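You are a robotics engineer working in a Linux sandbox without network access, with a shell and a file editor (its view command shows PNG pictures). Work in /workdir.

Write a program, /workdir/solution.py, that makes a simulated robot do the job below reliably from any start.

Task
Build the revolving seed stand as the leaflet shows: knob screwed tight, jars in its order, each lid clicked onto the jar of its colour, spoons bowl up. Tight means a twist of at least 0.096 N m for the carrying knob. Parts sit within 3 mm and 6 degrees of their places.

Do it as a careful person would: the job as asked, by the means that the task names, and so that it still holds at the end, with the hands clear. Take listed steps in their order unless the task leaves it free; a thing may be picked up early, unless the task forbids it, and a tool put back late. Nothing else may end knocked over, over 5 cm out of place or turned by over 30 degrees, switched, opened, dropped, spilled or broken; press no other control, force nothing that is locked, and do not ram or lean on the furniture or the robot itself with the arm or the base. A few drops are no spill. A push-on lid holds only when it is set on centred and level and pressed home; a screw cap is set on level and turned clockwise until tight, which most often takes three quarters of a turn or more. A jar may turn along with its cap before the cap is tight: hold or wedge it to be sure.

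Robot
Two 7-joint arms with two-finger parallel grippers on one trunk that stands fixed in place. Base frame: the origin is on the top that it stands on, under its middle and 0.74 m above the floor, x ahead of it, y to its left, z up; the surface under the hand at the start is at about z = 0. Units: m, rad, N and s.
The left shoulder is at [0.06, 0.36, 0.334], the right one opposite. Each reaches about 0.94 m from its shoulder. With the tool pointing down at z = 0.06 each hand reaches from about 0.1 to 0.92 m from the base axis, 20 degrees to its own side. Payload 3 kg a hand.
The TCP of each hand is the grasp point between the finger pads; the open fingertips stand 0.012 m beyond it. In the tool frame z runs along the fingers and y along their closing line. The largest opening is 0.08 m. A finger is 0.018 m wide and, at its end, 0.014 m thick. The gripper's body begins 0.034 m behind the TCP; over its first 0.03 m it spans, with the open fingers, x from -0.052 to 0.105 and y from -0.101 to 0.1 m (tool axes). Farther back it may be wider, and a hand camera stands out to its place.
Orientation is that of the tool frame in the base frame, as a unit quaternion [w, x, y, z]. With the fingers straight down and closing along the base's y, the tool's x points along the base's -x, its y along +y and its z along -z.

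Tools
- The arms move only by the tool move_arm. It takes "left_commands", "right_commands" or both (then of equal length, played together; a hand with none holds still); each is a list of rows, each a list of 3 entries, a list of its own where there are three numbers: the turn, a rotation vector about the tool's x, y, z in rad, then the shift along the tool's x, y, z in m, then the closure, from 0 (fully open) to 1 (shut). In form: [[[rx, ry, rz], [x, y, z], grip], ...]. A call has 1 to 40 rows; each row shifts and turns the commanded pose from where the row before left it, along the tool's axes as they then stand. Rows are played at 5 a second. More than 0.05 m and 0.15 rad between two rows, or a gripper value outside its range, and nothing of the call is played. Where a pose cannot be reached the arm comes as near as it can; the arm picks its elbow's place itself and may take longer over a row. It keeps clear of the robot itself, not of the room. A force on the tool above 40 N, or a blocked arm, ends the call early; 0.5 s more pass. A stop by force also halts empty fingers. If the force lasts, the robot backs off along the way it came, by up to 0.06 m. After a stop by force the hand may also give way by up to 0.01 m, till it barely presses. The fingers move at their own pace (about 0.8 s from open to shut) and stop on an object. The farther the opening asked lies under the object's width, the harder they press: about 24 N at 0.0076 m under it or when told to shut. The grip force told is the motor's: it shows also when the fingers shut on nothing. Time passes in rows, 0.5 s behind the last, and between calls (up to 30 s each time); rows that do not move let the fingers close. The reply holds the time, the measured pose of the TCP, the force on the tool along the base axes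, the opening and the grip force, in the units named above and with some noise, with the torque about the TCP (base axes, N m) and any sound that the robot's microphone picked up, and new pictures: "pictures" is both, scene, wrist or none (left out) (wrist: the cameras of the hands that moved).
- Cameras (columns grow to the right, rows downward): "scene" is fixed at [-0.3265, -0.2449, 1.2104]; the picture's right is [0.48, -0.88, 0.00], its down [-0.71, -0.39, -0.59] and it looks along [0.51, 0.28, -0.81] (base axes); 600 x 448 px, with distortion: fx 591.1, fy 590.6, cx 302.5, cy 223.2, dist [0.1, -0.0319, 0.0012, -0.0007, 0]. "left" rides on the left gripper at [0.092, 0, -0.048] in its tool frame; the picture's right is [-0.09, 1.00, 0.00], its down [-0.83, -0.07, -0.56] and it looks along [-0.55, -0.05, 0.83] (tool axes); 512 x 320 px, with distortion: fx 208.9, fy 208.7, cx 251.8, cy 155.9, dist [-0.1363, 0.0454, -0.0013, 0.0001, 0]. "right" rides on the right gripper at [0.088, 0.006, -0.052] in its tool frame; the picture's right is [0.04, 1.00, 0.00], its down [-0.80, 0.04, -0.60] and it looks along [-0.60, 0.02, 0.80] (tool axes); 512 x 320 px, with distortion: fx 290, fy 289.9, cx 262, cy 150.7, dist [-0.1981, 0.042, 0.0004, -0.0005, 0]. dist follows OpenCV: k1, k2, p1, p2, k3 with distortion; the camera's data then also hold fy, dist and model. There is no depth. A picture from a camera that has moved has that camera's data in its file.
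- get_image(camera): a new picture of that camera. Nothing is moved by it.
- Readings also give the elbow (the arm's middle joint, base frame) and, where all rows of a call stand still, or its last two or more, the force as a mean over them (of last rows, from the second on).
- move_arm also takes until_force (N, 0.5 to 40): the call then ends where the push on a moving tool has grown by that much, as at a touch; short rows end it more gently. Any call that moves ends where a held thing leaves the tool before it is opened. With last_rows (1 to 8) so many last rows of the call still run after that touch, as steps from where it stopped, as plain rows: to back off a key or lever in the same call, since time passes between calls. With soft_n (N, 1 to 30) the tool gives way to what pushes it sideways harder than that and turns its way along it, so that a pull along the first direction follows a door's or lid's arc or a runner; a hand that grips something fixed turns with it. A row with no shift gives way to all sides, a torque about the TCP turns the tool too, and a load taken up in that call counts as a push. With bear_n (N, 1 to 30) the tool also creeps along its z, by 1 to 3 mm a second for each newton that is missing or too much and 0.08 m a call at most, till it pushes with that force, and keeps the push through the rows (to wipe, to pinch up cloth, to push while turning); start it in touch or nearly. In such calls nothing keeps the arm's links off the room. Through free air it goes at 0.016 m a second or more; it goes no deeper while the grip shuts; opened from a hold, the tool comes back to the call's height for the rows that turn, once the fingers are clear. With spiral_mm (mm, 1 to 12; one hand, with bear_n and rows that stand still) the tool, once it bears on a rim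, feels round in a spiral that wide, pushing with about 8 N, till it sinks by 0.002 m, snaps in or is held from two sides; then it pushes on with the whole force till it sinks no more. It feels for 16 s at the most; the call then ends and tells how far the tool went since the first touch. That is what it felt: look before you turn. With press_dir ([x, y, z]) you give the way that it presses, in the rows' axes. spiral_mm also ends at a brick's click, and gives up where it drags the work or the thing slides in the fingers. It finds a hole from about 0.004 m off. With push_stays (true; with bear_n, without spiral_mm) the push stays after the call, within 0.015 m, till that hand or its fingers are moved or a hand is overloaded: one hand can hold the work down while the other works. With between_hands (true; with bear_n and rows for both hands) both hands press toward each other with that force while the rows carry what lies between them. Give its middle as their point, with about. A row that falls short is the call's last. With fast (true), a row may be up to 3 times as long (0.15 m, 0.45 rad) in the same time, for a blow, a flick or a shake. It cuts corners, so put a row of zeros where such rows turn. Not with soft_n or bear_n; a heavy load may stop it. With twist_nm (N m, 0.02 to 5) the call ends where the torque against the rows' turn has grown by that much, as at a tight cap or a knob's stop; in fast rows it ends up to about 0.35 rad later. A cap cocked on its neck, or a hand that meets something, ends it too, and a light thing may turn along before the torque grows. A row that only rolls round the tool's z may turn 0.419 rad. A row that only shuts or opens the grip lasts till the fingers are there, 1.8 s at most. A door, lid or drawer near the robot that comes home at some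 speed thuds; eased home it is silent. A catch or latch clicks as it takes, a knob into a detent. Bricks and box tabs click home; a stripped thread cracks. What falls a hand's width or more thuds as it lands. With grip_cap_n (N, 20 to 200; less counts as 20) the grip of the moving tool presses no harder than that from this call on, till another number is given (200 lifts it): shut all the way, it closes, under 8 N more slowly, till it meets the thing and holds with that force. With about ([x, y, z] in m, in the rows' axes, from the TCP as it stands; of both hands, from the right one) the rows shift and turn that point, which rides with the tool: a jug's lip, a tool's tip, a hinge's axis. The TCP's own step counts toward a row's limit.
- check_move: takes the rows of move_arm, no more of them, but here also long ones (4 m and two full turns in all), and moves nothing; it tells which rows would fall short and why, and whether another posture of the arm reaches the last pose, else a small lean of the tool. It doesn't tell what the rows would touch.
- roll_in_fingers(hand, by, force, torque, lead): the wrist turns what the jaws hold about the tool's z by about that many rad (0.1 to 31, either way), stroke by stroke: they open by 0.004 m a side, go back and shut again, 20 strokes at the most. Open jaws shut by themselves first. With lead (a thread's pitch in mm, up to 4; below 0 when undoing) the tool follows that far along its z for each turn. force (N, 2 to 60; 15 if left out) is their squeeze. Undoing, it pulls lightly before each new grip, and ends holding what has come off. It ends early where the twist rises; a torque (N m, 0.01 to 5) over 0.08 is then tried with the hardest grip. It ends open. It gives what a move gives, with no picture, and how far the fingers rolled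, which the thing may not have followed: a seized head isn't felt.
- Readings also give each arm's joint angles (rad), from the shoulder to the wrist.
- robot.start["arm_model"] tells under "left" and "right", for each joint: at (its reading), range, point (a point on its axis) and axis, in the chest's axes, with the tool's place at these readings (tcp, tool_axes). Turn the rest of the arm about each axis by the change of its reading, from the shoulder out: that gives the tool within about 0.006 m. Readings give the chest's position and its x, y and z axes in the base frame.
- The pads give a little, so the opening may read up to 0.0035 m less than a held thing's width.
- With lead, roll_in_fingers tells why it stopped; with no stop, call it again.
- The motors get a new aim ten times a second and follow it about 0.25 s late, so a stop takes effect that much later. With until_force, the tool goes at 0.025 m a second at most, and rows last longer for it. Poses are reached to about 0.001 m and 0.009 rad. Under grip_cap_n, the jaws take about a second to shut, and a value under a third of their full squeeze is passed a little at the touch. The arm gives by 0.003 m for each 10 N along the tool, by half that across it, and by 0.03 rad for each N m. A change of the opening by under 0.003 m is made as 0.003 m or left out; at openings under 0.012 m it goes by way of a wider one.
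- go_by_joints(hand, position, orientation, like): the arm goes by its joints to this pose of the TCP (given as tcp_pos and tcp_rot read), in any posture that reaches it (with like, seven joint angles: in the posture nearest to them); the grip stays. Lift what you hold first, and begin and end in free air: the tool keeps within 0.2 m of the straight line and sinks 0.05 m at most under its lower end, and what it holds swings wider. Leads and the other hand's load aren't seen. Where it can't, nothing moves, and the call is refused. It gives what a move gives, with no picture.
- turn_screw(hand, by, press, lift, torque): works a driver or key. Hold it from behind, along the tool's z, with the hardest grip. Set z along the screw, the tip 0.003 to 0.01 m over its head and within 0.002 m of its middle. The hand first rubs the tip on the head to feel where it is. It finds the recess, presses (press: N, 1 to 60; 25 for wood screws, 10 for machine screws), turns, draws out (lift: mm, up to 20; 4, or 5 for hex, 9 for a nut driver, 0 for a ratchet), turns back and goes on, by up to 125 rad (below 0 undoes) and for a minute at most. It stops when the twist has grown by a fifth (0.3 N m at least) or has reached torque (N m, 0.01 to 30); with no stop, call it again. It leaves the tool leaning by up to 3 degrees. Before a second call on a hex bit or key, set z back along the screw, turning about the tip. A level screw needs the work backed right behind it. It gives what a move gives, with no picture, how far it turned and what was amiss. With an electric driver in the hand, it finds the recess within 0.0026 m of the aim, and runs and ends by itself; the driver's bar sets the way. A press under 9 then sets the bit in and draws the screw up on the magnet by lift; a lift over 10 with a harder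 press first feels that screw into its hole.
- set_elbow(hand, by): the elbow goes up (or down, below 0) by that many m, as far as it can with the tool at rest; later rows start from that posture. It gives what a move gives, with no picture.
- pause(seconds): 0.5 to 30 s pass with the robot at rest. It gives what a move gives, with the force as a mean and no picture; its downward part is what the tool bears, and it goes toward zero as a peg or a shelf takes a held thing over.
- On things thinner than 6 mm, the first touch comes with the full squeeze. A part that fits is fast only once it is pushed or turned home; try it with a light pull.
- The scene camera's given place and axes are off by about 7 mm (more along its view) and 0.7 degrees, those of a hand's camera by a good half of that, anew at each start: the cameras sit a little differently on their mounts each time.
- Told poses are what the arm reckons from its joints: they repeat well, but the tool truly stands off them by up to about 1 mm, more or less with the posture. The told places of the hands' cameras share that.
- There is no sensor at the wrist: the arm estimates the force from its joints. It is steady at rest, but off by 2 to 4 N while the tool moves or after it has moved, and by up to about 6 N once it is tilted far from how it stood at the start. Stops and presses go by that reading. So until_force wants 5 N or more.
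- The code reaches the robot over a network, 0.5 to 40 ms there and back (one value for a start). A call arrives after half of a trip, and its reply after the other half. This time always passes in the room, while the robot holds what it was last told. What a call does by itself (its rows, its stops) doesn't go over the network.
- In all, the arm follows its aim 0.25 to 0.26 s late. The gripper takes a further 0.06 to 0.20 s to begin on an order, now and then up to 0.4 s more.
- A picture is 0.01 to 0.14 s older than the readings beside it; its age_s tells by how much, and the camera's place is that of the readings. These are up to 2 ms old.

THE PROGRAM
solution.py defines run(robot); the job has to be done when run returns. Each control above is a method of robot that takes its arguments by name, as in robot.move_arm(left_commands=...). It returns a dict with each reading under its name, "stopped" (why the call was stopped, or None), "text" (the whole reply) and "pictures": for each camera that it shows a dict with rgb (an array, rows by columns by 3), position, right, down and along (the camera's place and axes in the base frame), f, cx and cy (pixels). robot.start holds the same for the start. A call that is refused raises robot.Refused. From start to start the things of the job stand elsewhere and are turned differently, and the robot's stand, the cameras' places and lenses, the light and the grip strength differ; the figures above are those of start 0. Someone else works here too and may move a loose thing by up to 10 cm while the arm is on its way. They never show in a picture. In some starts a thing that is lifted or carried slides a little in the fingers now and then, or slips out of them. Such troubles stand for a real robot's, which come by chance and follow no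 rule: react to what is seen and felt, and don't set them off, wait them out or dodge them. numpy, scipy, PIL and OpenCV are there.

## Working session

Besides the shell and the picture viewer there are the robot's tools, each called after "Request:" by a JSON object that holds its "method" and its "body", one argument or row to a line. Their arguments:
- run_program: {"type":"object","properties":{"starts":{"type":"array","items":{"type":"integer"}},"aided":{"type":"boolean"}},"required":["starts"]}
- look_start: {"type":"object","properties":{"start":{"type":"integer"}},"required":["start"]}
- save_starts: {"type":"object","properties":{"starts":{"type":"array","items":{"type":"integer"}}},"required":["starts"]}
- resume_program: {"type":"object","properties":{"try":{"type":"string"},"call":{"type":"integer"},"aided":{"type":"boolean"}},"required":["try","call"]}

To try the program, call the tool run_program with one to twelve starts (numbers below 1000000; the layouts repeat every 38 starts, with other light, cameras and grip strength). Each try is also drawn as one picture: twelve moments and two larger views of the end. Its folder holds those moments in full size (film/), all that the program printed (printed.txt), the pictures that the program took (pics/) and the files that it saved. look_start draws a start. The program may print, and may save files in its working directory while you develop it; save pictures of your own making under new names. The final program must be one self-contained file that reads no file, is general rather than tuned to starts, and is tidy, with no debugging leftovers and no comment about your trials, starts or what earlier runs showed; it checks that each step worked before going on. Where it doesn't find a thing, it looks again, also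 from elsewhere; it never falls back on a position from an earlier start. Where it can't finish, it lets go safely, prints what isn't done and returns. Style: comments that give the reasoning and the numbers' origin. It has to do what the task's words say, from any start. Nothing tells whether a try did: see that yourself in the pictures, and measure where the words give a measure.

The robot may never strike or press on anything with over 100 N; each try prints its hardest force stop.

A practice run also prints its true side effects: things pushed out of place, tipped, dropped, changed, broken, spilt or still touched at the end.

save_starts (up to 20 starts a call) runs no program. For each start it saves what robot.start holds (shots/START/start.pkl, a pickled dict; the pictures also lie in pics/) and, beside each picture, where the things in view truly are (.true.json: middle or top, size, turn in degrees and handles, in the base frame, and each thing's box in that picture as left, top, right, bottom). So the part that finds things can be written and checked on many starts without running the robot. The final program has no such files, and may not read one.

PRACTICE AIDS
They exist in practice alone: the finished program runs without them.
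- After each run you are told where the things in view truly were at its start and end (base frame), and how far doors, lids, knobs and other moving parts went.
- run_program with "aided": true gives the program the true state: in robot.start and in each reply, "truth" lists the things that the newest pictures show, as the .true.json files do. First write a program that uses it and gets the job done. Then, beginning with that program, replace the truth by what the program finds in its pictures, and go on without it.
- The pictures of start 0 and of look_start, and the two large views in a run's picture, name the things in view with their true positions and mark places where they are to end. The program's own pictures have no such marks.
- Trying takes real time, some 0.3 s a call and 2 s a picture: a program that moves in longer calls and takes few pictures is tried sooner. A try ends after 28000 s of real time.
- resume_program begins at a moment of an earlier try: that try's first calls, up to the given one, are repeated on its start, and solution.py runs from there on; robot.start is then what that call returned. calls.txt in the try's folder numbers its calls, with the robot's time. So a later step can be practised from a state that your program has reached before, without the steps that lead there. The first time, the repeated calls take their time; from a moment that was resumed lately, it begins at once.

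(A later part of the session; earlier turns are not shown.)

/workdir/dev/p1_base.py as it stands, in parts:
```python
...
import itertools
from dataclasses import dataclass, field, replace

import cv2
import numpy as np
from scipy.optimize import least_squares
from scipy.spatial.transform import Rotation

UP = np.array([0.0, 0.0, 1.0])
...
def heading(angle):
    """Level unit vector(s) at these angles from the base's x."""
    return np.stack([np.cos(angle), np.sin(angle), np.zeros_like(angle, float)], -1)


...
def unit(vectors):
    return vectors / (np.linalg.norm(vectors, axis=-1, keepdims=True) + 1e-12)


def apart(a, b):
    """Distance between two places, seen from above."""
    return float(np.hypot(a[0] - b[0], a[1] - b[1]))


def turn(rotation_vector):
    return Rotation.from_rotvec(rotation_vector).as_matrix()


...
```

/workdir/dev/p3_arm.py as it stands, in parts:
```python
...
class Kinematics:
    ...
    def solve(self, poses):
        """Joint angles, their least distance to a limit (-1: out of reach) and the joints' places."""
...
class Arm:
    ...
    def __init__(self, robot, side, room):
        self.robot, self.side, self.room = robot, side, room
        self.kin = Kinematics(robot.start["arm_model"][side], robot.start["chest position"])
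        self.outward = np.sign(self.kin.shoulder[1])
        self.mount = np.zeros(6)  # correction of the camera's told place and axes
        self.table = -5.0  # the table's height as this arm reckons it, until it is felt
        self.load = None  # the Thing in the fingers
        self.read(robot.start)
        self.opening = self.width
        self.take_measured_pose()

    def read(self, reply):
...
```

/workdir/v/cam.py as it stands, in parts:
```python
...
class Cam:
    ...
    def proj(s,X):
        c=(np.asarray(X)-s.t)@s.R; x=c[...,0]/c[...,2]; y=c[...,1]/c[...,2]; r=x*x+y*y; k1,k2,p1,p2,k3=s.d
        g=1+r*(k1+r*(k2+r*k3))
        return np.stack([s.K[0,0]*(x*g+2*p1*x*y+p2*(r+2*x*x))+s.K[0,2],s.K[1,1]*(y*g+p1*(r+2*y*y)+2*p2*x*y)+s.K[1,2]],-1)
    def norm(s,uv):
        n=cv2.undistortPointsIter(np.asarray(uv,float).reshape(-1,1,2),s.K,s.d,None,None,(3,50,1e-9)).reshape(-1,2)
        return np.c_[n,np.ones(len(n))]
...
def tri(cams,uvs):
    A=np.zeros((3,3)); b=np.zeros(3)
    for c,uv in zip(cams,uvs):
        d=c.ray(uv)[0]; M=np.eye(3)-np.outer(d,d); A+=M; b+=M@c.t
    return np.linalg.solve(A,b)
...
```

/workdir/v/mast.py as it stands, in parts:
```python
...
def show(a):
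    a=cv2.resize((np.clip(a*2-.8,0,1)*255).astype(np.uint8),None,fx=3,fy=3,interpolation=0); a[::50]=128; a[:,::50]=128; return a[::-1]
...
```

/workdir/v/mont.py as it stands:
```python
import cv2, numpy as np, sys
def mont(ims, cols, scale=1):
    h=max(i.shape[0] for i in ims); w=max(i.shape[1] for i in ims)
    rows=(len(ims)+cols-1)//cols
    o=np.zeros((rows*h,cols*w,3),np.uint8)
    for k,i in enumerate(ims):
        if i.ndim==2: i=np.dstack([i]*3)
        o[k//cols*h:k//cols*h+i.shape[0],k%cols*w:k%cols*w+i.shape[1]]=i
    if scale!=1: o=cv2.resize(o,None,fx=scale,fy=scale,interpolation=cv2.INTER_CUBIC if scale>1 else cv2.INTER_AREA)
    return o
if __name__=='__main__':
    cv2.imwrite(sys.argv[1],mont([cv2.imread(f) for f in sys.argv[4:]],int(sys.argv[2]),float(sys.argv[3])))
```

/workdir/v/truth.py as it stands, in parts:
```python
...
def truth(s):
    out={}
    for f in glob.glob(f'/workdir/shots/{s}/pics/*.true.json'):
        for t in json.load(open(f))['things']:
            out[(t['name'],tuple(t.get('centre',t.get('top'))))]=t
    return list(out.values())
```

```bash
cd /workdir && python3 - <<'E'
import pickle,cv2,sys
sys.path.insert(0,'v')
from mont import mont
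ims=[]
for r,ix in (('004',(4,12,28,31,36,40,46)),('019',(0,2)),('020',(8,)),('021',(9,12))):
    L=pickle.load(open(f'runs/{r}_start15/log.pkl','rb'))
    ims+=[L[i]['rgb'][::-1,::-1,::-1][:,56:456] for i in ix]; print([(L[i]['tcp'][0]*1000).round() for i in ix])
cv2.imwrite('v/a.png',mont(ims,4,1.2))
E
```

```text
[array([543., 406.,  46.]), array([362., 294.,  50.]), array([425.,  45., 111.]), array([424.,  46., 200.]), array([251.,  24.,  85.]), array([248., 139.,  85.]), array([ 379., -101.,  135.])]
[array([439.,  48., 170.]), array([208., -33.,  50.])]
[array([440.,  49., 170.])]
[array([ 373., -151.,   73.]), array([403.,  -3., 147.])]
```

View /workdir/v/a.png

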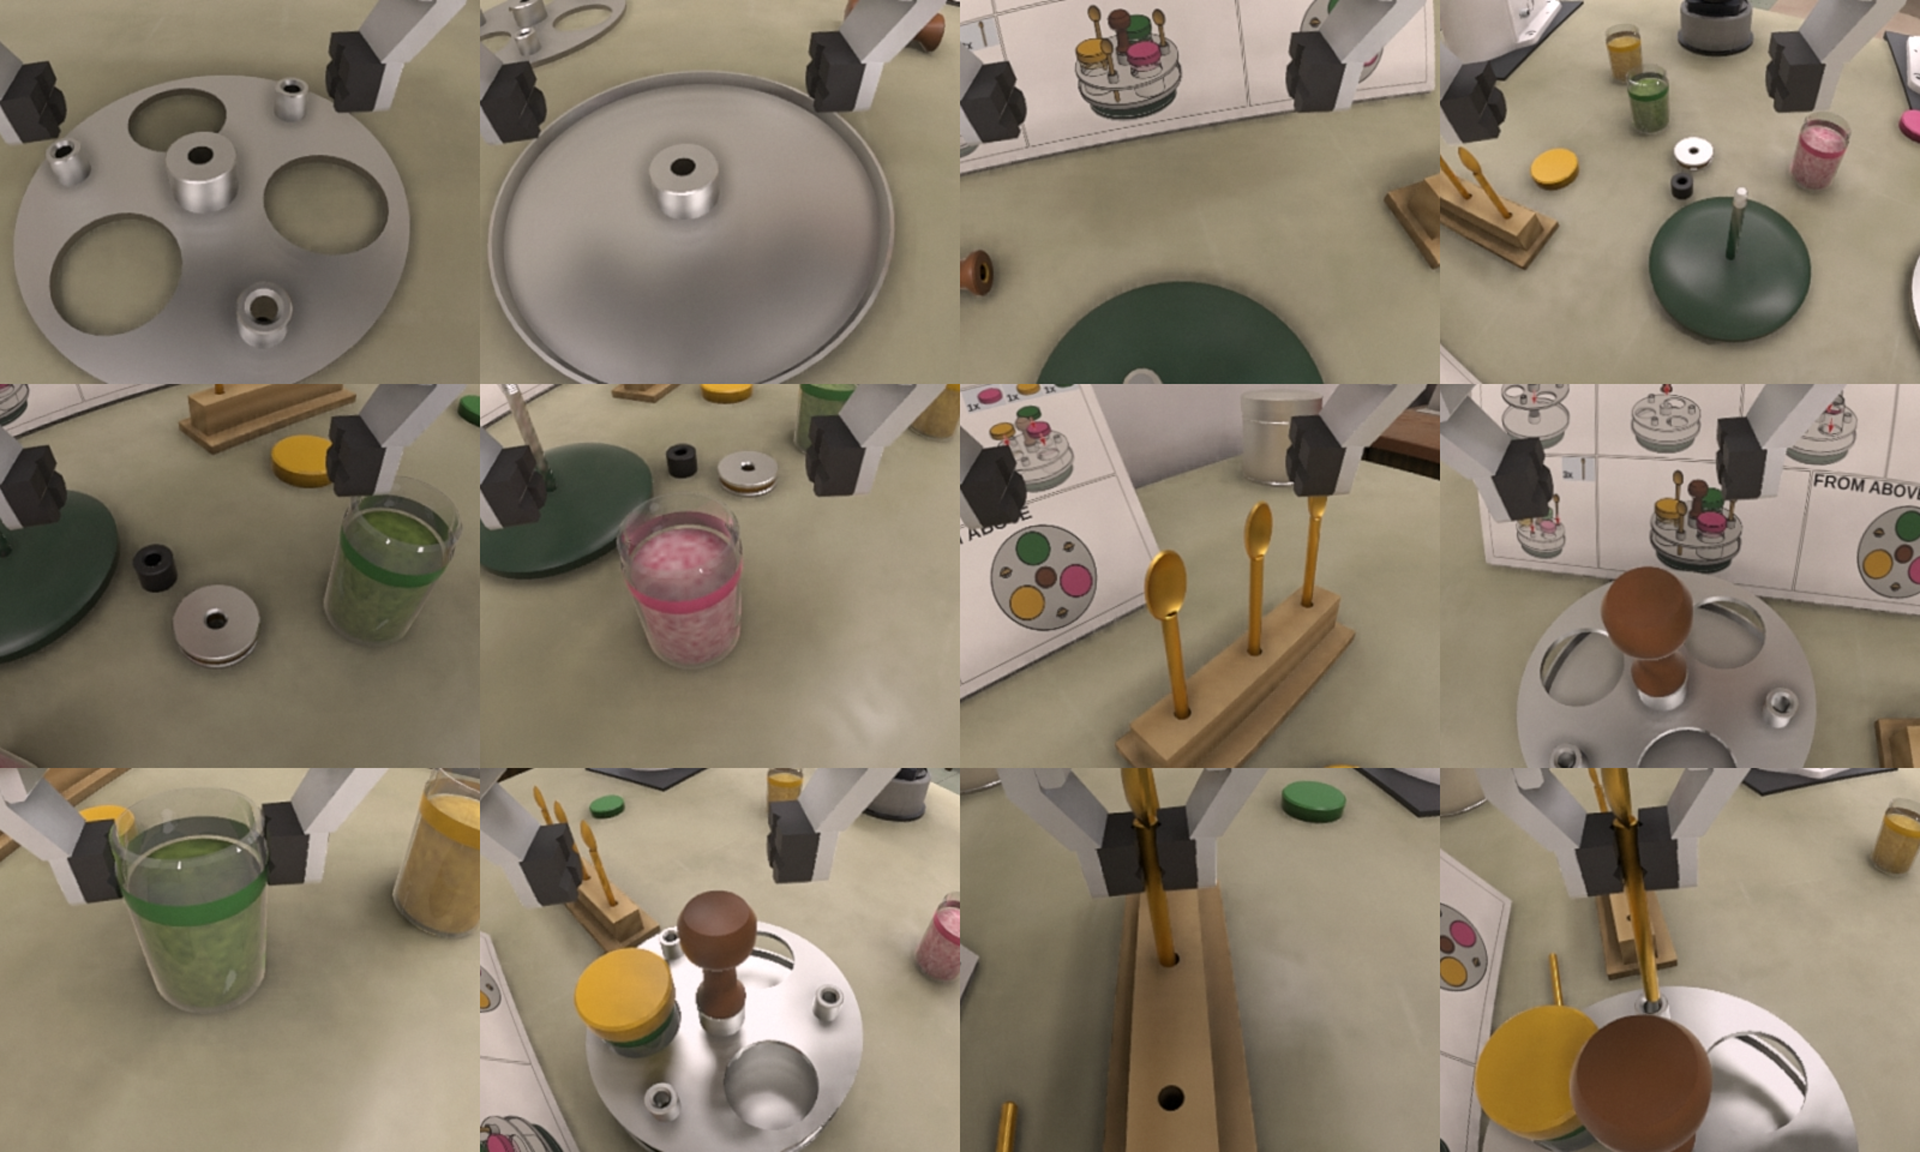

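```bash
cd /workdir
python3 - <<'E'
import sys; sys.path.insert(0,'v')
from cam import *; from truth import truth
st=pickle.load(open('shots/0/start.pkl','rb')); print(st['arm_model']['left']['range'])
for a,b in((0,38),(1,39)):
    A={t['name']:t for t in truth(a)}; print([(t['name'][:8],(np.array(t['centre'])-A[t['name']]['centre']).round(3)[:2].tolist(),t['yaw']-A[t['name']]['yaw']) for t in truth(b) if t['name'] in A and 'spoon' not in t['name']][:9])
o=[]
for s in range(38):
    T=truth(s); c=[t for t in T if 'canister' in t['name']]
    if c: o.append(min((round(np.hypot(*(np.array(t['centre'])-c[0]['centre'])[:2])*1000),t['name'][-4:],s) for t in T if 'canister' not in t['name']))
print(sorted(o)[:12])
L=pickle.load(open('runs/003_start15/log.pkl','rb'))
print([t for s in range(40) for t in truth(s) if t['name'] in('leaflet','spoon block')][:4],[t for t in truth(15) if t['name'] in('leaflet','spoon block')])
print(sum(any(t['name']=='leaflet' for t in truth(s)) for s in range(38)))
print([(i,t) for i,p in enumerate(L) for t in p['truth'] if t['name'] in('leaflet','spoon block')])
E
```

```text
[[-2.86234, 2.86234], [-1.72788, 1.72788], [-2.86234, 2.86234], [0.10472, 3.03687], [-2.86234, 2.86234], [-0.57596, 3.12414], [-3.64774, 2.07694]]
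[('iron sta', [0.0, 0.0], 0.0), ('thrust b', [0.0, 0.0], 0.0), ('turning ', [0.0, 0.0], 0.0), ('spacer s', [0.0, 0.0], 0.0), ('jar plat', [0.0, 0.0], 0.0), ('green se', [0.0, 0.0], 0.0), ('yellow s', [0.0, 0.0], 0.0), ('pink see', [0.0, 0.0], 0.0), ('carrying', [0.0, 0.0], 0.0)]
[('iron sta', [0.0, 0.0], 0.0), ('thrust b', [0.0, 0.0], 0.0), ('turning ', [0.0, 0.0], 0.0), ('spacer s', [0.0, 0.0], 0.0), ('jar plat', [0.0, 0.0], 0.0), ('green se', [0.0, 0.0], 0.0), ('yellow s', [0.0, 0.0], 0.0), ('pink see', [0.0, 0.0], 0.0), ('carrying', [0.0, 0.0], 0.0)]
[(199, ' jar', 25), (222, ' jar', 21), (238, ' jar', 11), (242, ' jar', 34), (275, ' lid', 8), (288, ' jar', 23), (303, 'poon', 12), (309, 'poon', 10), (310, 'poon', 4), (310, 'poon', 20), (318, 'poon', 35), (319, ' lid', 1)]
[{'name': 'leaflet', 'centre': [0.59, -0.056, 0.125], 'size': [0.42, 0.193, 0.265], 'yaw': -125.0, 'tilt': 0, 'foot_top_z': [-0.007, 0.258], 'box': [-33, 79, 110, 351]}, {'name': 'leaflet', 'centre': [0.615, 0.244, 0.132], 'size': [0.42, 0.193, 0.265], 'yaw': -81.0, 'tilt': 0, 'foot_top_z': [-0.001, 0.264], 'box': [-29, 118, 225, 356]}, {'name': 'spoon block', 'centre': [0.492, -0.018, 0.015], 'size': [0.15, 0.05, 0.032], 'yaw': -100.0, 'tilt': 0, 'foot_top_z': [-0.001, 0.031], 'box': [-30, 115, 6, 148]}, {'name': 'leaflet', 'centre': [0.586, 0.157, 0.127], 'size': [0.42, 0.193, 0.265], 'yaw': -87.0, 'tilt': 0, 'foot_top_z': [-0.005, 0.26], 'box': [-2, 16, 243, 334]}] []
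25
[(2, {'name': 'leaflet', 'centre': [0.61, -0.024, 0.127], 'size': [0.42, 0.193, 0.265], 'yaw': -105.0, 'tilt': 0, 'foot_top_z': [-0.005, 0.26]}), (3, {'name': 'leaflet', 'centre': [0.61, -0.024, 0.127], 'size': [0.42, 0.193, 0.265], 'yaw': -105.0, 'tilt': 0, 'foot_top_z': [-0.005, 0.26]}), (4, {'name': 'spoon block', 'centre': [0.369, -0.149, 0.011], 'size': [0.15, 0.05, 0.032], 'yaw': -100.0, 'tilt': 0, 'foot_top_z': [-0.005, 0.027]}), (5, {'name': 'spoon block', 'centre': [0.369, -0.149, 0.011], 'size': [0.15, 0.05, 0.032], 'yaw': -100.0, 'tilt': 0, 'foot_top_z': [-0.005, 0.027]}), (9, {'name': 'spoon block', 'centre': [0.369, -0.149, 0.011], 'size': [0.15, 0.05, 0.032], 'yaw': -100.0, 'tilt': 0, 'foot_top_z': [-0.005, 0.027]}), (10, {'name': 'spoon block', 'centre': [0.369, -0.149, 0.011], 'size': [0.15, 0.05, 0.032], 'yaw': -100.0, 'tilt': 0, 'foot_top_z': [-0.005, 0.027]})]
```

```bash
cd /workdir && cat > v/t.py <<'E'
import sys; sys.path.insert(0,'v')
from cam import *; from mont import mont
out=[]
for s in (0,22,4):
    L=pickle.load(open(f'runs/022_start{s}/log.pkl','rb'))[1:]
    t=[t for p in L for t in p['truth'] if t['name']=='leaflet'][0]; R=Rot.from_euler('z',t['yaw'],degrees=True).as_matrix(); o=np.r_[t['centre'][:2],t['foot_top_z'][0]]
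    sift=cv2.SIFT_create(); V=[L[i] for i in (5,6,7,13,14)]; F=[sift.detectAndCompute(p['rgb'],None) for p in V]; C=[Cam(p) for p in V]; P=[]
    for i in range(5):
        for j in range(i):
            for a,b in cv2.BFMatcher().knnMatch(F[i][1],F[j][1],k=2):
                if a.distance<.75*b.distance:
                    u=[F[i][0][a.queryIdx].pt,F[j][0][a.trainIdx].pt]; X=tri([C[i],C[j]],u)
                    if np.linalg.norm(C[i].proj(X)-u[0])<2: P.append((X-o)@R*1000)
    P=np.array(P); P=P[(abs(P[:,0])<215)&(abs(P[:,1])<110)&(P[:,2]>10)&(P[:,2]<280)]
    r=least_squares(lambda x:P[:,1]-x[0]-x[1]*P[:,2],[-96,.5],loss='cauchy',f_scale=2); print(len(P),r.x,np.degrees(np.arctan(r.x[1])))
    a=np.arctan(r.x[1]); U,W=np.meshgrid(np.arange(-250,250.),np.arange(330,-30.,-1)); Q=o+np.dstack([U,r.x[0]+W*np.sin(a),W*np.cos(a)])@R.T/1000
    for c in (C[1],C[2],C[4]):
        uv=c.proj(Q).astype(np.float32); im=cv2.remap(c.rgb[...,::-1].copy(),uv[...,0],uv[...,1],2); im[30::50,::50]=(0,0,255); im[31::50,::50]=(0,0,255);im[30::50,1::50]=(0,0,255); out.append(im)
cv2.imwrite('v/a.png',mont(out,3))
E
python3 v/t.py
```

```text
527 [-102.7431    0.5557] 29.061525915881596
403 [-97.4196   0.5999] 30.96042061596433
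656 [-104.5127    0.5898] 30.53190512977093
```

View /workdir/v/a.png

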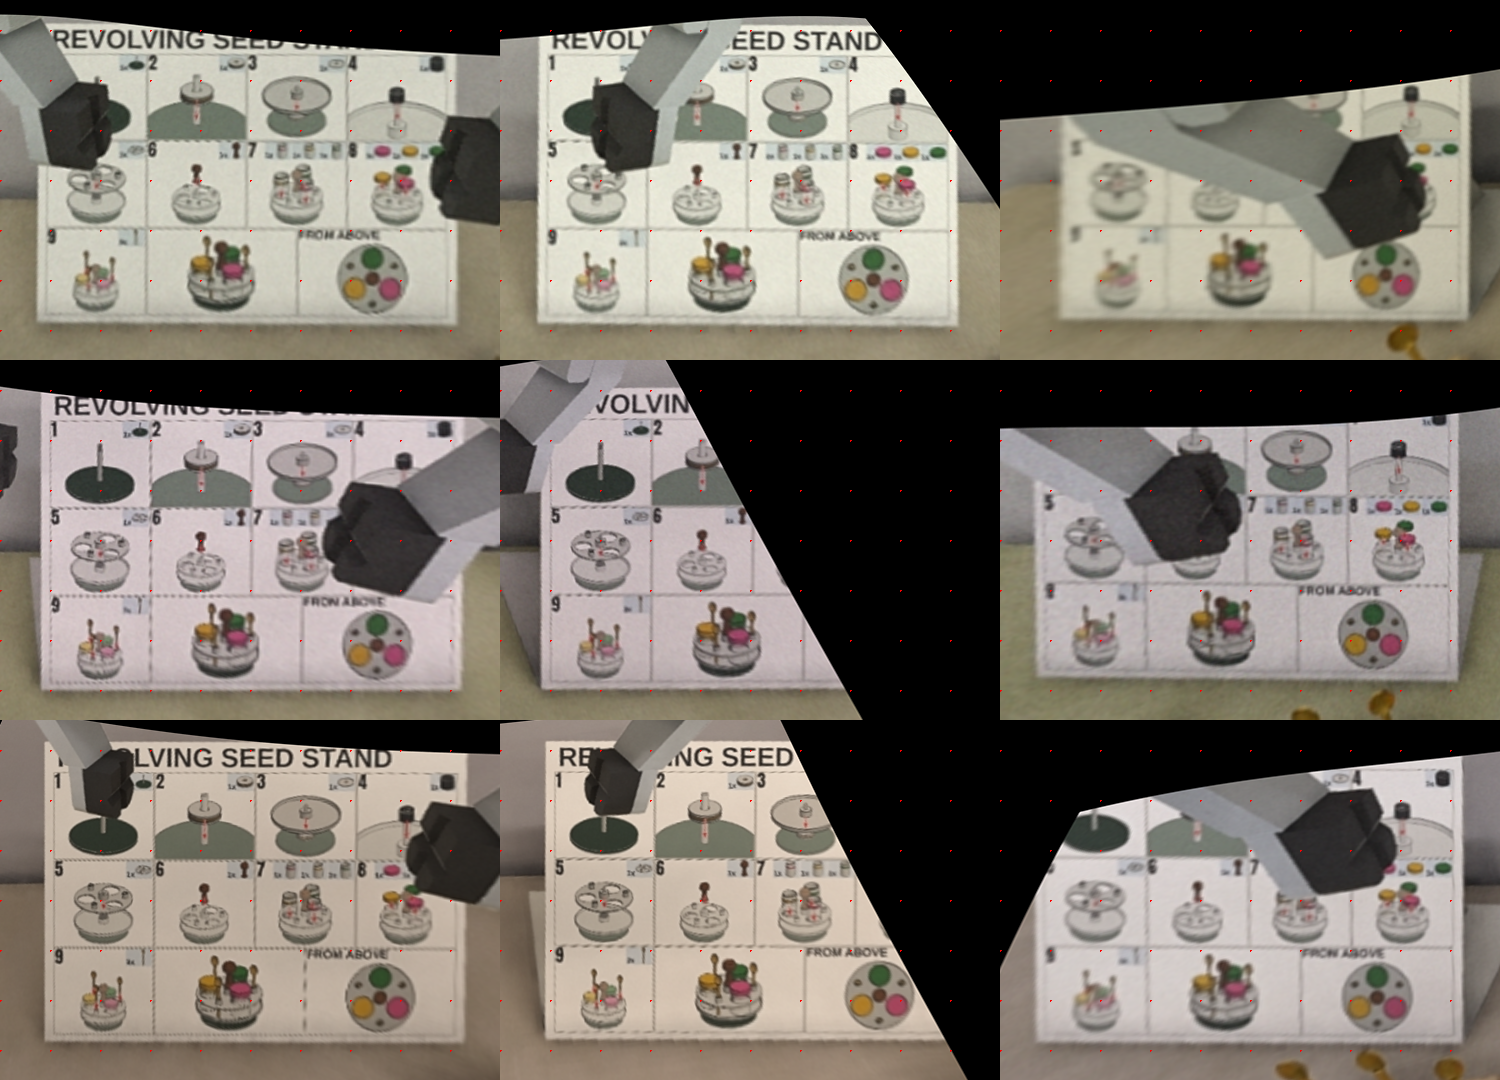

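```bash
cd /workdir && cat > dev/p2_things.py <<'E'


# ---------------------------------------------------------------------------------------------
# The things
# ---------------------------------------------------------------------------------------------

AROUND = heading(np.arange(48) * np.pi / 24)
ONWARD = np.cross(UP, AROUND)
THIRDS = np.arange(3) * 2 * np.pi / 3
COLOURS = ("green", "pink", "yellow")


def circle(z, radius, offset=0.0, angle=0.0):
    """An edge as rows of (point, tangent)."""
    return np.stack([radius * AROUND + offset * heading(angle) + z * UP, ONWARD], 1)


def straight(a, b):
    points = np.linspace(a, b, 30)
    return np.stack([points, unit(np.gradient(points, axis=0))], 1)


class Shape:
    """A kind of part, with its z along its axis and its origin in the middle of its underside.

    profile: (z, radius[, radius along y]) from the bottom up, the solid whose outline is sought.
    marks: other edges that show. colour: log ratios red/green, green/blue and log brightness, each
    less the table's, so that light and colour cast drop out. patch: (z, radius) of the disc that
    shows this colour. leeway: how far the brightness may stray. period: the turn after which it
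    looks the same, if it isn't round. bulk: the cylinders (radius, top) that the hand keeps off.
    """

    def __init__(self, profile=(), marks=(), colour=None, patch=None, leeway=0.35, period=0, bulk=()):
        self.colour, self.patch, self.leeway, self.period = colour, patch, leeway, period
        self.marks = np.concatenate([np.zeros((0, 2, 3)), *marks])
        self.profile = np.array([(row[0], row[1], row[-1]) for row in profile], float)
        if not profile:
            return
        self.bulk = bulk or [(self.profile[:, 1].max(), self.profile[-1, 0])]
        self.radius, self.height = np.max(self.bulk, axis=0)
        levels = [self.profile[0] * [1, 0, 0], self.profile[0]]
        for a, b in zip(self.profile, self.profile[1:]):
            levels += list(np.linspace(a, b, int((b[0] - a[0]) / 2.5) + 2)[1:])
        z, wide, deep = np.array(levels + [self.profile[-1] * [1, 0, 0]]).T
        self.mesh = mesh = np.c_[wide, deep, z][:, None] * (AROUND + UP)
        onward = np.roll(mesh, -1, 1)
        self.face_centres = (mesh[1:] + mesh[:-1] + onward[1:] + onward[:-1]) / 4
        self.face_normals = np.cross(onward[1:] - mesh[:-1], mesh[1:] - onward[:-1])

    def edges(self, eye):
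        """The marks, and the outline: where faces toward the eye meet faces turned from it."""
        if not len(self.profile):
            return self.marks
        mesh, shown = self.mesh, ((eye - self.face_centres) * self.face_normals).sum(-1) > 0
        level = np.stack([mesh, unit(np.roll(mesh, -1, 1) - np.roll(mesh, 1, 1))], 2)[1:-1]
        rising = np.stack([(mesh[1:] + mesh[:-1]) / 2, unit(mesh[1:] - mesh[:-1])], 2)
        return np.concatenate([self.marks, level[shown[1:] != shown[:-1]],
                               rising[shown != np.roll(shown, 1, 1)]])

    def holds(self, points):
        """Which points lie over 0.4 mm deep in the solid; less would let an outline hide itself."""
        z, wide, deep = self.profile.T
        radii = [np.interp(points[..., 2], z, radius) - 0.4 for radius in (wide, deep)]
        return ((np.hypot(points[..., 0] / radii[0], points[..., 1] / radii[1]) < 1)
                & (points[..., 2] > z[0] + 0.4) & (points[..., 2] < z[-1] - 0.4))


# The sizes of the parts, measured in close pictures.
HOLE_RING, SOCKET_RING = 43.0, 56.0  # the plate's jar holes, and the spoon sockets opposite them
STEEL = (-0.04, -0.12, 0.15)
FOOT = Shape([(3.4, 61.7), (10.8, 61.9), (14, 45), (16, 4), (90, 4), (91, 3.2)],
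             colour=(-0.21, 0, -0.65), patch=(12, 62), bulk=[(62, 17), (5, 91)])
BEARING = Shape([(0.5, 18.6), (10, 18.6)], [circle(10, 18.6), circle(9.6, 4.4)],
                STEEL, (8, 19), leeway=0.7)
DISH = Shape([(3, 11.8), (17.8, 11.8)], [circle(17.8, 11.8), circle(17.8, 4.2), circle(10, 72.6)],
             STEEL, (6, 73), leeway=0.7, bulk=[(73, 10), (12, 18)])
SLEEVE = Shape([(0.5, 9.9), (15, 9.9)], colour=(-0.03, -0.09, -1.0), patch=(8, 11))
PLATE = Shape([(0.3, 72), (3.4, 72), (3.5, 11.7), (19.6, 11.7)],
              [circle(19.6, 11.7), circle(19.6, 4.2)]
              + [circle(3.5, 21.9, HOLE_RING, angle) for angle in THIRDS]
              + [circle(16.5, 6, -SOCKET_RING, angle)[::2] for angle in THIRDS],
              STEEL, (4, 72), leeway=0.7, period=THIRDS[1], bulk=[(72, 4), (62, 17), (12, 20)])
KNOB = Shape([(0, 11.9), (4, 11.9), (8.5, 8), (30, 7), (36, 8.8), (40, 14), (45, 15.1), (52.5, 15.1),
              (58, 11.5)], colour=(0.28, 0.18, -0.54), patch=(15, 22))
SPOON = Shape([(0, 3), (76, 3), (80, 6.3, 2.6), (84, 8.3, 3.2), (88.5, 9, 3.4), (93, 8.4, 3.2),
               (97, 6.9, 2.6), (100, 4.6, 1.8), (102, 1, 0.6)],
              colour=(0.22, 0.7, -0.3), patch=(88, 9), period=np.pi)
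# Clear glass hardly shows, so a jar is told by its coloured band.
JARS = {name: Shape([(44.1, 20.9), (51.6, 21.1)], [circle(51.6, 21.1)], colour, (40, 21), bulk=[(21, 62)])
        for name, colour in zip(COLOURS, [(-0.18, 0.34, -0.3), (0.23, -0.21, 0), (0.14, 0.51, 0)])}
LIDS = {name: Shape([(0.8, 23.5), (11.1, 23.5), (12, 22)], colour=colour, patch=(9, 24))
        for name, colour in zip(COLOURS, [(-0.5, 0.33, -0.36), (0.63, -0.47, 0), (0.16, 0.8, 0.26)])}
CANISTER = Shape([(88, 52), (110, 52)], [circle(110, 52)], bulk=[(58, 114)])

# The leaflet is an A3 sheet that leans back by 30 degrees. Its origin is on the table, under the
# middle of its view "from above"; x points away from the reader and y to the reader's left.
SHEET = np.array([[0, -1, 0], [0.5, 0, 0.866]])
SHEET_CORNERS = np.array([(-335, 253), (-335, -44), (85, -44), (85, 253)]) @ SHEET + 44 * UP
LEAFLET = Shape(marks=[straight(a, b) for a, b in zip(SHEET_CORNERS, SHEET_CORNERS[1:])]
                + [np.stack([36 * AROUND[:, :2] @ SHEET + 44 * UP, ONWARD[:, :2] @ SHEET], 1)])
# The wall rises behind the table's far edge, which shows on both sides of the leaflet.
WALL = Shape(marks=[straight((0, side * 260, 0), (0, side * 580, 0)) for side in (-1, 1)])


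@dataclass(eq=False)
class Thing:
    name: str
    shape: Shape
    place: np.ndarray = None  # None while it isn't known
    axes: np.ndarray = field(default_factory=lambda: np.eye(3))

    @property
    def yaw(self):
        return np.arctan2(self.axes[1, 0], self.axes[0, 0])

    @property
    def tilt(self):
        return np.arccos(np.clip(self.axes[2, 2], -1, 1))

    def along(self, z):
        return self.place + z * self.axes[:, 2]

    def local(self, points):
        return (points - self.place) @ self.axes

    def move(self, shift, rotation, pivot):
        self.place, self.axes = pivot + shift + rotation @ (self.place - pivot), rotation @ self.axes
        return self
E
cat > dev/p2_vision.py <<'E'


# ---------------------------------------------------------------------------------------------
# Seeing
# ---------------------------------------------------------------------------------------------

# How far a fit may move a thing: standard deviations of x, y, z and of the turns about them.
ON_TABLE = (10, 10, 0.05, 0.001, 0.001, 0.3)
IN_SEAT = (10, 10, 0.3, 0.05, 0.05, 0.3)
LOOSE = (10, 10, 3, 0.15, 0.15, 0.3)


def sample(image, pixels):
    """The image between its pixels; zero outside."""
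    grid = pixels.reshape(-1, pixels.shape[-2], 2).astype(np.float32)
    return cv2.remap(image, grid, None, cv2.INTER_LINEAR).reshape(*pixels.shape[:-1], -1)


class View:
    """A new picture from a hand's camera."""

    def __init__(self, arm, picture):
        self.arm, self.picture = arm, picture
        self.told_axes = Rotation.from_matrix(
            np.array([picture[key] for key in ("right", "down", "along")]).T).as_matrix()
        self.rgb = picture["rgb"].astype(np.float32)
        clear = np.zeros(self.rgb.shape[:2], np.float32)
        clear[1:-1, 1:-1] = 1
        for side in (-1, 1):
            finger = np.array([(x, side * (arm.width / 2 + y), z) for x in (-10, 10) for y, z in
                               ((0, 12), (14, 12), (0, -6), (22, -6), (20, -36), (52, -36))])
            pixels = self.project(arm.tcp + finger @ arm.axes.T).clip(-2000, 2000)
            cv2.fillConvexPoly(clear, cv2.convexHull(pixels.astype(np.int32)), 0)
        self.clear = cv2.erode(clear, np.ones((7, 7)))
        # Edge directions as doubled angles, which don't mind which side is the darker one. All steps
        # over about 4 grey levels a pixel count alike, and clutter averages out to zero.
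        smooth = cv2.GaussianBlur(self.rgb, (0, 0), 1.0)
        slope = np.gradient(smooth, axis=1) + 1j * np.gradient(smooth, axis=0)
        doubled = (slope ** 2).mean(2) / ((abs(slope) ** 2).mean(2) + 4 ** 2)
        self.grain = (np.dstack([doubled.real, doubled.imag, np.ones_like(clear)])
                      * self.clear[..., None]).astype(np.float32)

    @property
    def eye(self):
        return (np.array(self.picture["position"]) * 1000 - self.arm.table * UP
                + self.told_axes @ self.arm.mount[:3])

    def project(self, points):
        lens = self.picture
        k1, k2, p1, p2, _ = lens["dist"]
        seen = (points - self.eye) @ (self.told_axes @ turn(self.arm.mount[3:]))
        x, y = (seen[..., k] / np.maximum(seen[..., 2], 1) for k in (0, 1))
        # The lens's polynomial holds only as far as the picture's corners.
        reach = 1.6 * (lens["cx"] ** 2 + lens["cy"] ** 2) / lens["f"] ** 2
        square = np.minimum(x * x + y * y, reach)
        scale = 1 + square * (k1 + k2 * square) + 2 * (p1 * y + p2 * x) * (square < reach)
        return np.stack([lens["f"] * (x * scale + p2 * square) + lens["cx"],
                         lens["fy"] * (y * scale + p1 * square) + lens["cy"]], -1)

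    def outline(self, group, others=()):
        """The group's edge points that nothing hides, and their normals in the picture."""
        eye, found = self.eye, []
        for thing in group:
            edges = thing.shape.edges(thing.local(eye)) @ thing.axes.T
            edges[:, 0] += thing.place
            found.append(edges)
        edges = np.concatenate(found)
        for thing in [*group, *others]:
            if len(thing.shape.profile) and apart(thing.place, group[0].place) < 170:
                steps = np.arange(1, 2 * thing.shape.height + 60, 2.5)[:, None, None]
                rays = edges[:, 0] + steps * unit(eye - edges[:, 0])
                edges = edges[~thing.shape.holds(thing.local(rays)).any(0)]
        onward = unit(self.project(edges[:, 0] + 0.1 * edges[:, 1]) - self.project(edges[:, 0]))
        return edges[:, 0], onward[:, ::-1] * [1, -1]

    def agreement(self, points, normals):
        """Sums over outline points: how well the picture's edges run along them, and how many show."""
        if not len(normals):
            return np.zeros((2, *points.shape[:-2]))
        grain = sample(self.grain, self.project(points))
        x, y = normals.T
        return np.array([grain[..., 0] @ (x * x - y * y) + grain[..., 1] @ (2 * x * y), grain[..., 2].sum(-1)])

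    def offsets(self, points, normals, reach):
        """For each outline point: the pixels to the strongest edge near it, and whether there is one."""
        steps = np.arange(-reach - 1, reach + 1.1, 0.2)
        pixels = self.project(points)
        colours = sample(self.rgb, pixels[:, None] + steps[:, None] * normals[:, None])
        change = np.linalg.norm(gaussian_filter1d(colours, 3, axis=1, order=1, mode="nearest"), axis=2) * 5
        peaks = change[:, 1:-1] * (change[:, 1:-1] >= np.maximum(change[:, 2:], change[:, :-2]))
        best = np.argmax(peaks * np.exp(-(steps[1:-1] / reach) ** 2), 1)
        return steps[1:-1][best], (peaks.max(1) > 4) & (sample(self.clear, pixels)[:, 0] > 0.99)

    @cached_property
    def tints(self):
        """Every pixel's colour as in Shape.colour. Most of the space between the arms is bare table."""
        red, green, blue = cv2.split(np.log(self.rgb + 10))
        tints = np.dstack([red - green, green - blue, (red + green) / 2])
        pixels = self.project(level_grid((300, 0), (150, 450), 15))
        seen = sample(self.clear, pixels)[..., 0] > 0.99
        return tints - np.median(sample(tints, pixels)[seen] if seen.sum() > 50 else tints[self.clear > 0], 0)

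    def likeness(self, colour, leeway):
        """0 to 1 for each pixel. Cameras differ in saturation, so strong colours get more room."""
        spread = np.r_[np.array([0.05, 0.07]) + 0.25 * np.abs(colour[:2]), leeway]
        return (np.exp(-0.5 * (((self.tints - colour) / spread) ** 2).sum(2)) * self.clear).astype(np.float32)


def level_grid(centre, reach, step):
    """Points on the table, as rows by columns by 3."""
    counts = np.broadcast_to(reach, 2) // step
    x, y = np.meshgrid(*[middle + step * np.arange(-n, n + 1) for middle, n in zip(centre, counts)])
    return np.dstack([x, y, 0 * x]).astype(float)


def search(group, views, reach=0.0, step=1.0, yaws=(0.0,), others=(), pivot=None):
    """Shift and turn a rigid group to where its outline lies best on the pictures' edges.

    Returns the mean agreement there: up to 1 where it is, about 0 on anything else.
    """
    pivot = group[0].place if pivot is None else pivot
    shifts = level_grid((0, 0), reach, step).reshape(-1, 1, 3)
    scores = []
    for yaw in yaws:
        turned = [replace(thing).move(0, turn(yaw * UP), pivot) for thing in group]
        outlines = [view.outline(turned, others) for view in views]
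        total, count = sum(view.agreement(points + shifts, normals)
                           for view, (points, normals) in zip(views, outlines))
        scores.append(total / (count + 15))  # the 15 keeps a few stray points from scoring high
    row, column = np.unravel_index(np.argmax(scores), np.shape(scores))
    for thing in group:
        thing.move(shifts[column, 0], turn(yaws[row] * UP), pivot)
    return scores[row][column]


def fit(groups, views, freedom, others=(), arms=(), reaches=(5, 3, 2, 1.5, 1.5)):
    """Draw rigid groups onto the nearest edges, to a fraction of a pixel (weighted Gauss-Newton).

    With arms, their cameras' mounts are fitted too; these are told to about 4 mm and 0.4 degrees.
    """
    spread = np.concatenate([freedom] * len(groups) + [(4, 4, 6, 0.008, 0.008, 0.008)] * len(arms))
    moved = np.concatenate([np.zeros(6)] * len(groups) + [arm.mount for arm in arms])
    for reach in reaches:
        normal_matrix, pull = np.diag(spread ** -2), -moved / spread ** 2
        for (index, group), view in itertools.product(enumerate(groups), views):
            points, normals = view.outline(group, [thing for thing in others if thing not in group])
            if not len(points):
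                continue
            offsets, found = view.offsets(points, normals, reach)
            slopes = ((view.project(points + 0.01 * np.eye(3)[:, None]) - view.project(points))
                      * normals).sum(2).T / 0.01
            rows = np.zeros((len(points), len(spread) // 6, 6))
            rows[:, index] = np.c_[slopes, np.cross(points - group[0].place, slopes)]
            if view.arm in arms:
                rows[:, len(groups) + arms.index(view.arm)] = -np.c_[
                    slopes @ view.told_axes, np.cross(points - view.eye, slopes) @ view.told_axes]
            rows = rows.reshape(len(points), -1)
            weighted = rows.T * found / (1 + (offsets / (reach / 3)) ** 2)
            normal_matrix += weighted @ rows
            pull += weighted @ offsets
        steps = np.linalg.solve(normal_matrix, pull)
        moved += steps
        for group, step in zip(groups, steps.reshape(-1, 6)):
            pivot = group[0].place
            for thing in group:
                thing.move(step[:3], turn(step[3:]), pivot)
        for arm, mount in zip(arms, moved.reshape(-1, 6)[len(groups):]):
            arm.mount = mount.copy()


TABLE_STEP = 4
TABLE = level_grid((330, 0), (480, 760), TABLE_STEP)


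def colour_map(views, colour, z, leeway=0.35):
    """How much each place at this height over the table has the colour, in all views that show it."""
    total, count = cv2.split(sum(sample(np.dstack([view.likeness(colour, leeway), view.clear]),
                                        view.project(TABLE + z * UP)) for view in views))
    return total / (count + 0.5)


def blurred(chart, radius):
    return cv2.GaussianBlur(chart, (0, 0), radius / TABLE_STEP)


def peaks(chart, count, spacing):
    """The places of a chart's highest peaks."""
    for _ in range(count):
        place = TABLE.reshape(-1, 3)[np.argmax(chart)]
        chart = np.where(np.linalg.norm(TABLE - place, axis=2) < spacing, -1, chart)
        yield place
E
cat > dev/p2_room.py <<'E'


class Room:
    """What stands where."""

    def __init__(self, shoulders):
        self.shoulders = shoulders
        self.foot, self.bearing, self.dish, self.sleeve, self.plate, self.knob = self.column = [
            Thing("foot", FOOT), Thing("bearing", BEARING), Thing("dish", DISH),
            Thing("sleeve", SLEEVE), Thing("plate", PLATE), Thing("knob", KNOB)]
        self.jars = [Thing(name + " jar", JARS[name]) for name in COLOURS]
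        self.lids = [Thing(name + " lid", LIDS[name]) for name in COLOURS]
        self.spoons = [Thing(f"spoon {number}", SPOON) for number in (1, 2, 3)]
        self.parts = self.column + self.jars + self.lids + self.spoons  # in the leaflet's order
        self.canister, self.leaflet = Thing("canister", CANISTER), Thing("leaflet", LEAFLET)
        self.wall, self.block = Thing("wall", WALL), Thing("spoon block", Shape())
        self.built = []

    def solids(self, skip=()):
        return [thing for thing in self.parts + [self.canister]
                if thing.place is not None and thing not in skip]

    def gap(self, points, skip=()):
        """The distance from each point to the nearest thing, the table apart."""
        x, y, z = np.moveaxis(points, -1, 0)

        def outside(*excesses):
            return np.sqrt(sum(np.maximum(excess, 0) ** 2 for excess in excesses))

        # The camera mast's foot and bracket, and the arms' bases.
        gaps = [outside(np.hypot(x, y) - 60, z - 80), outside(x - 72, abs(y) - 32, z - 145)]
        gaps += [outside(np.hypot(np.maximum(x - shoulder[0], 0), y - shoulder[1]) - 88, z - 400)
                 for shoulder in self.shoulders]
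        if self.wall.place is not None:
            gaps.append(outside(-self.wall.local(points)[..., 0]))
        if self.leaflet.place is not None:
            ahead, left, _ = np.moveaxis(self.leaflet.local(points), -1, 0)
            gaps.append(outside(0.5 * (z - 44) - 0.866 * ahead - 5, abs(left - 125) - 218, z - 270))
        if self.block.place is not None:
            along, across, _ = np.moveaxis(abs(self.block.local(points)), -1, 0)
            gaps += [outside(along - 77, across - 27, z - 7), outside(along - 72, across - 15, z - 32)]
        for thing in self.solids(skip):
            ahead, left, up = np.moveaxis(thing.local(points), -1, 0)
            gaps += [outside(np.hypot(ahead, left) - radius, up - top, -up) for radius, top in thing.shape.bulk]
        return np.min(gaps, axis=0)

    def find_leaflet(self, views):
        """The leaflet by its three coloured discs side by side, then the wall behind it."""
        chart = np.prod([blurred(colour_map(views, colour, 44), 16) for colour in PRINTED], axis=0)
        tries = [replace(self.leaflet, place=place, axes=np.eye(3)) for place in peaks(chart, 4, 50)]
        scores = [search([leaflet], views, 24, 4, np.arange(-0.9, 0.9, 0.02)) for leaflet in tries]
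        self.leaflet = tries[np.argmax(scores)]
        fit([[self.leaflet]], views, ON_TABLE)
        self.wall = replace(self.wall, place=self.leaflet.place + self.leaflet.axes @ [230, 125, 0],
                            axes=self.leaflet.axes)
        edge = search([self.wall], views, (120, 0), 3, np.arange(-0.35, 0.35, 0.007))
        return scores, edge

    def find(self, thing, views):
        """Seek a part all over the table: by colour first, then by outline at the likeliest places."""
        shape = thing.shape
        z, radius = shape.patch
        lift = SPOON_IN_BLOCK if shape is SPOON else 0
        chart = colour_map(views, shape.colour, z + lift, shape.leeway)
        chart = blurred(chart, radius / 2) - blurred(chart, 1.2 * radius)
        chart *= self.gap(TABLE + (z + lift) * UP, [thing]) > 0.6 * radius
        tries = []
        for place in peaks(chart, 4, radius + 10):
            tint = chart[(TABLE == place).all(2)][0]
            if tint < 0.25 * chart.max():
                break
            near = [view for view in views if sample(view.clear, view.project(place[None] + z * UP)) > 0]
            if not near:
                continue
            trial, period = replace(thing, place=place + lift * UP, axes=np.eye(3)), shape.period
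            if shape is KNOB:
                # It lies on the rims of its base and head, with its axis rising by 4 degrees.
                trial.axes, period = turn([0, np.radians(86), 0]), 2 * np.pi
                trial.place = place + [-32, 0, 11.9]
            yaws = np.arange(0, period + 0.01, 0.13 if shape is PLATE else 0.3)
            search([trial], near, 8 + radius / 4, 2, yaws, pivot=place)
            fit([[trial]], near, IN_SEAT if shape is SPOON else ON_TABLE, reaches=(3, 2))
            edge = search([trial], near)
            tries.append((edge * np.sqrt(tint), edge, tint, trial))
        tries.sort(key=lambda entry: -entry[0])
        if tries:
            thing.place, thing.axes = tries[0][3].place, tries[0][3].axes
        return tries


PRINTED = [(-0.45, 0.2, -0.55), (0.5, -0.4, -0.2), (0.16, 0.7, 0.05)]
SPOON_IN_BLOCK = 8.0
E
python3 - <<'E'
s=open('/workdir/dev/p1_base.py').read()
s=s.replace("from scipy.optimize import least_squares\n","from scipy.ndimage import gaussian_filter1d\n").replace("from dataclasses import dataclass, field, replace\n","from dataclasses import dataclass, field, replace\nfrom functools import cached_property\n")
open('/workdir/dev/p1_base.py','w').write(s)
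E
cat > v/off.py <<'E'
import pickle,time,sys,os
sys.path.insert(0,'/workdir/v')
for f in ('p1_base','p2_things','p2_vision','p2_room','p3_arm'): exec(compile(open(f'/workdir/dev/{f}.py').read(),f'/workdir/dev/{f}.py','exec'))
from mont import mont
np.set_printoptions(precision=2,suppress=True,linewidth=200)
class FA:
    def __init__(s,side,table=-5.): s.side=side; s.mount=np.zeros(6); s.table=table
def views_of(L,arms):
    out=[]
    for p in L:
        a=arms[p['hand']]
        if isinstance(p['tcp'],tuple): a.tcp,a.axes,a.width=p['tcp'][0]*1000-a.table*UP,p['tcp'][1],p['w']*1000
        else: a.tcp,a.axes,a.width=p['tcp']-a.table*UP,p['axes'],p['w']
        out.append(View(a,p))
    return out
NAMES={'iron stand foot':'foot','thrust bearing':'bearing','turning dish':'dish','spacer sleeve':'sleeve','jar plate':'plate','carrying knob':'knob','seed spoon':'spoon','steel canister lid':'canister'}
def tname(n): return NAMES.get(n,n.replace('seed ','').replace('jar lid','lid'))
def draw(view,things,k=2,others=()):
    im=cv2.resize(view.picture['rgb'][...,::-1],None,fx=k,fy=k,interpolation=cv2.INTER_CUBIC); im[cv2.resize(view.clear,None,fx=k,fy=k)<.5,0]=160
    for t in things:
        if t.place is None: continue
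        P,n=view.outline([t],[o for o in others if o is not t])
        for q in (view.project(P).clip(-99,999)+.5)*k-.5: cv2.circle(im,(int(q[0]*8),int(q[1]*8)),5,(0,0,255),-1,cv2.LINE_AA,3)
    return im[::-1,::-1]
SH=[np.array([60,360,334.]),np.array([60,-360,334.])]
E
cat > v/t.py <<'E'
exec(open('/workdir/v/off.py').read())
out=[]
for s in map(int,sys.argv[1:]):
    L=pickle.load(open(f'runs/022_start{s}/log.pkl','rb')); T={(tname(t['name']),tuple(t['centre'])):t for p in L for t in p['truth']}
    arms={h:FA(h) for h in('left','right')}; V=views_of([L[i] for i in (2,3,4,5,6,7,8,11,12,13,14,15,16)],arms); room=Room(SH); t0=time.time()
    sc,e=room.find_leaflet(V); print(s,'leaflet',np.array(sc),round(e,2),room.leaflet.local(room.wall.place),np.degrees([room.leaflet.yaw,room.wall.yaw]),round(time.time()-t0,1),'can',[room.wall.local(np.array(k[1])*1000) for k in T if k[0]=='canister'])
    for th in room.lids+room.jars+[room.foot,room.dish,room.plate,room.knob]+room.spoons+[room.sleeve,room.bearing]:
        t0=time.time(); tr=room.find(th,V); c=th.along(th.shape.height/2)
        err=min([apart(c,np.array(k[1])*1000) for k in T if th.name.startswith(k[0])])
        print(f'  {th.name:11}err {err:5.1f} t {time.time()-t0:.1f}',' | '.join(f'{a[1]:.2f} {a[2]:.2f}' for a in tr))
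    out+=[draw(V[i],room.parts+[room.leaflet,room.wall],1.5) for i in (5,11)]
cv2.imwrite('v/a.png',mont(out,2))
E
python3 v/t.py 0 22 4
```

```text
0 leaflet [0.68 0.38 0.14 0.14] 0.37 [191.3  120.17  -0.01] [-7.11 -6.71] 5.2 can [array([-103.53, -545.38,  100.06])]
  green lid  err   0.8 t 0.2 0.64 0.40
  pink lid   err   4.4 t 0.2 0.66 0.49
  yellow lid err   1.6 t 0.2 0.72 0.43 | 0.30 0.16
  green jar  err   2.6 t 0.2 0.48 0.28
  pink jar   err   1.9 t 0.2 0.50 0.35
  yellow jar err   3.1 t 0.3 0.51 0.25 | 0.33 0.17 | 0.18 0.14 | 0.09 0.11
  foot       err   1.5 t 0.2 0.35 0.30 | 0.16 0.08 | 0.05 0.12
  dish       err   5.1 t 0.2 0.41 0.19 | 0.10 0.20 | 0.03 0.22 | 0.01 0.21
  plate      err   3.5 t 3.3 0.54 0.18 | 0.07 0.20 | 0.04 0.22 | 0.01 0.16
  knob       err   1.8 t 0.7 0.47 0.26 | 0.30 0.19
  spoon 1    err   5.2 t 0.7 0.32 0.19 | 0.34 0.15 | 0.29 0.19
  spoon 2    err   6.8 t 0.5 0.34 0.15 | 0.29 0.19
  spoon 3    err   5.4 t 0.4 0.29 0.19
  sleeve     err   1.4 t 0.2 0.63 0.22 | 0.27 0.12 | 0.16 0.17 | 0.11 0.13
  bearing    err   1.3 t 0.2 0.50 0.14 | -0.00 0.13 | -0.00 0.12 | -0.01 0.12
22 leaflet [0.65 0.28 0.09 0.11] 0.44 [176.08 128.02   0.  ] [3.2  4.01] 5.3 can [array([ -95.8 , -505.26,   92.22])]
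  green lid  err   5.2 t 0.1 0.60 0.35
  pink lid   err   4.0 t 0.1 0.63 0.42
  yellow lid err   4.6 t 0.2 0.73 0.33 | 0.32 0.11
  green jar  err   4.7 t 0.2 0.60 0.36
  pink jar   err   4.3 t 0.2 0.59 0.28 | 0.24 0.08
  yellow jar err   3.4 t 0.2 0.48 0.34
  foot       err   1.2 t 0.2 0.47 0.22 | 0.11 0.06
  dish       err 245.0 t 0.3 0.42 0.16 | 0.12 0.21 | 0.13 0.16 | 0.08 0.18
  plate      err 247.5 t 3.9 0.20 0.15 | 0.11 0.21 | 0.10 0.16 | 0.05 0.18
  knob       err   4.8 t 1.0 0.41 0.21 | 0.29 0.15 | 0.21 0.23 | 0.14 0.10
  spoon 1    err   4.8 t 0.9 0.32 0.18 | 0.32 0.17 | 0.30 0.18 | 0.03 0.05
  spoon 2    err   3.8 t 0.8 0.32 0.17 | 0.30 0.18 | 0.21 0.05 | 0.03 0.05
  spoon 3    err   5.1 t 0.6 0.30 0.18 | 0.21 0.05 | 0.03 0.05
  sleeve     err 779.8 t 0.2 0.16 0.15 | 0.15 0.15 | 0.15 0.11 | 0.14 0.12
  bearing    err 916.0 t 0.2 0.19 0.18 | 0.15 0.16 | 0.12 0.15 | 0.06 0.15
4 leaflet [0.7  0.34 0.1  0.09] 0.37 [212.03 125.95   0.01] [3.03 4.23] 5.4 can [array([ -98.98, -483.34,   94.77])]
  green lid  err   6.2 t 0.1 0.67 0.29
  pink lid   err   5.2 t 0.1 0.64 0.42
  yellow lid err   6.5 t 0.2 0.76 0.33 | 0.33 0.15
  green jar  err   7.0 t 0.2 0.60 0.24 | 0.32 0.08
  pink jar   err   5.1 t 0.2 0.51 0.32 | 0.11 0.08
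  yellow jar err   4.4 t 0.3 0.53 0.30 | 0.17 0.09 | 0.06 0.08 | 0.04 0.09
  foot       err   5.3 t 0.3 0.44 0.31 | 0.12 0.13 | 0.09 0.15 | 0.04 0.20
  dish       err   5.3 t 0.3 0.39 0.11 | 0.33 0.12 | 0.04 0.16 | 0.02 0.13
  plate      err   4.7 t 2.7 0.47 0.12 | 0.08 0.11 | 0.05 0.13 | 0.03 0.16
  knob       err   5.3 t 1.5 0.45 0.26 | 0.34 0.20 | 0.15 0.07 | 0.14 0.08
  spoon 1    err   5.8 t 0.7 0.35 0.19 | 0.31 0.19 | 0.29 0.20
  spoon 2    err   6.7 t 0.5 0.31 0.19 | 0.29 0.20
  spoon 3    err   7.3 t 0.3 0.29 0.20
  sleeve     err   5.8 t 0.2 0.80 0.25 | 0.24 0.14 | 0.08 0.10 | 0.05 0.11
  bearing    err 756.2 t 0.2 0.05 0.14 | 0.05 0.13 | 0.03 0.16 | 0.02 0.13
```

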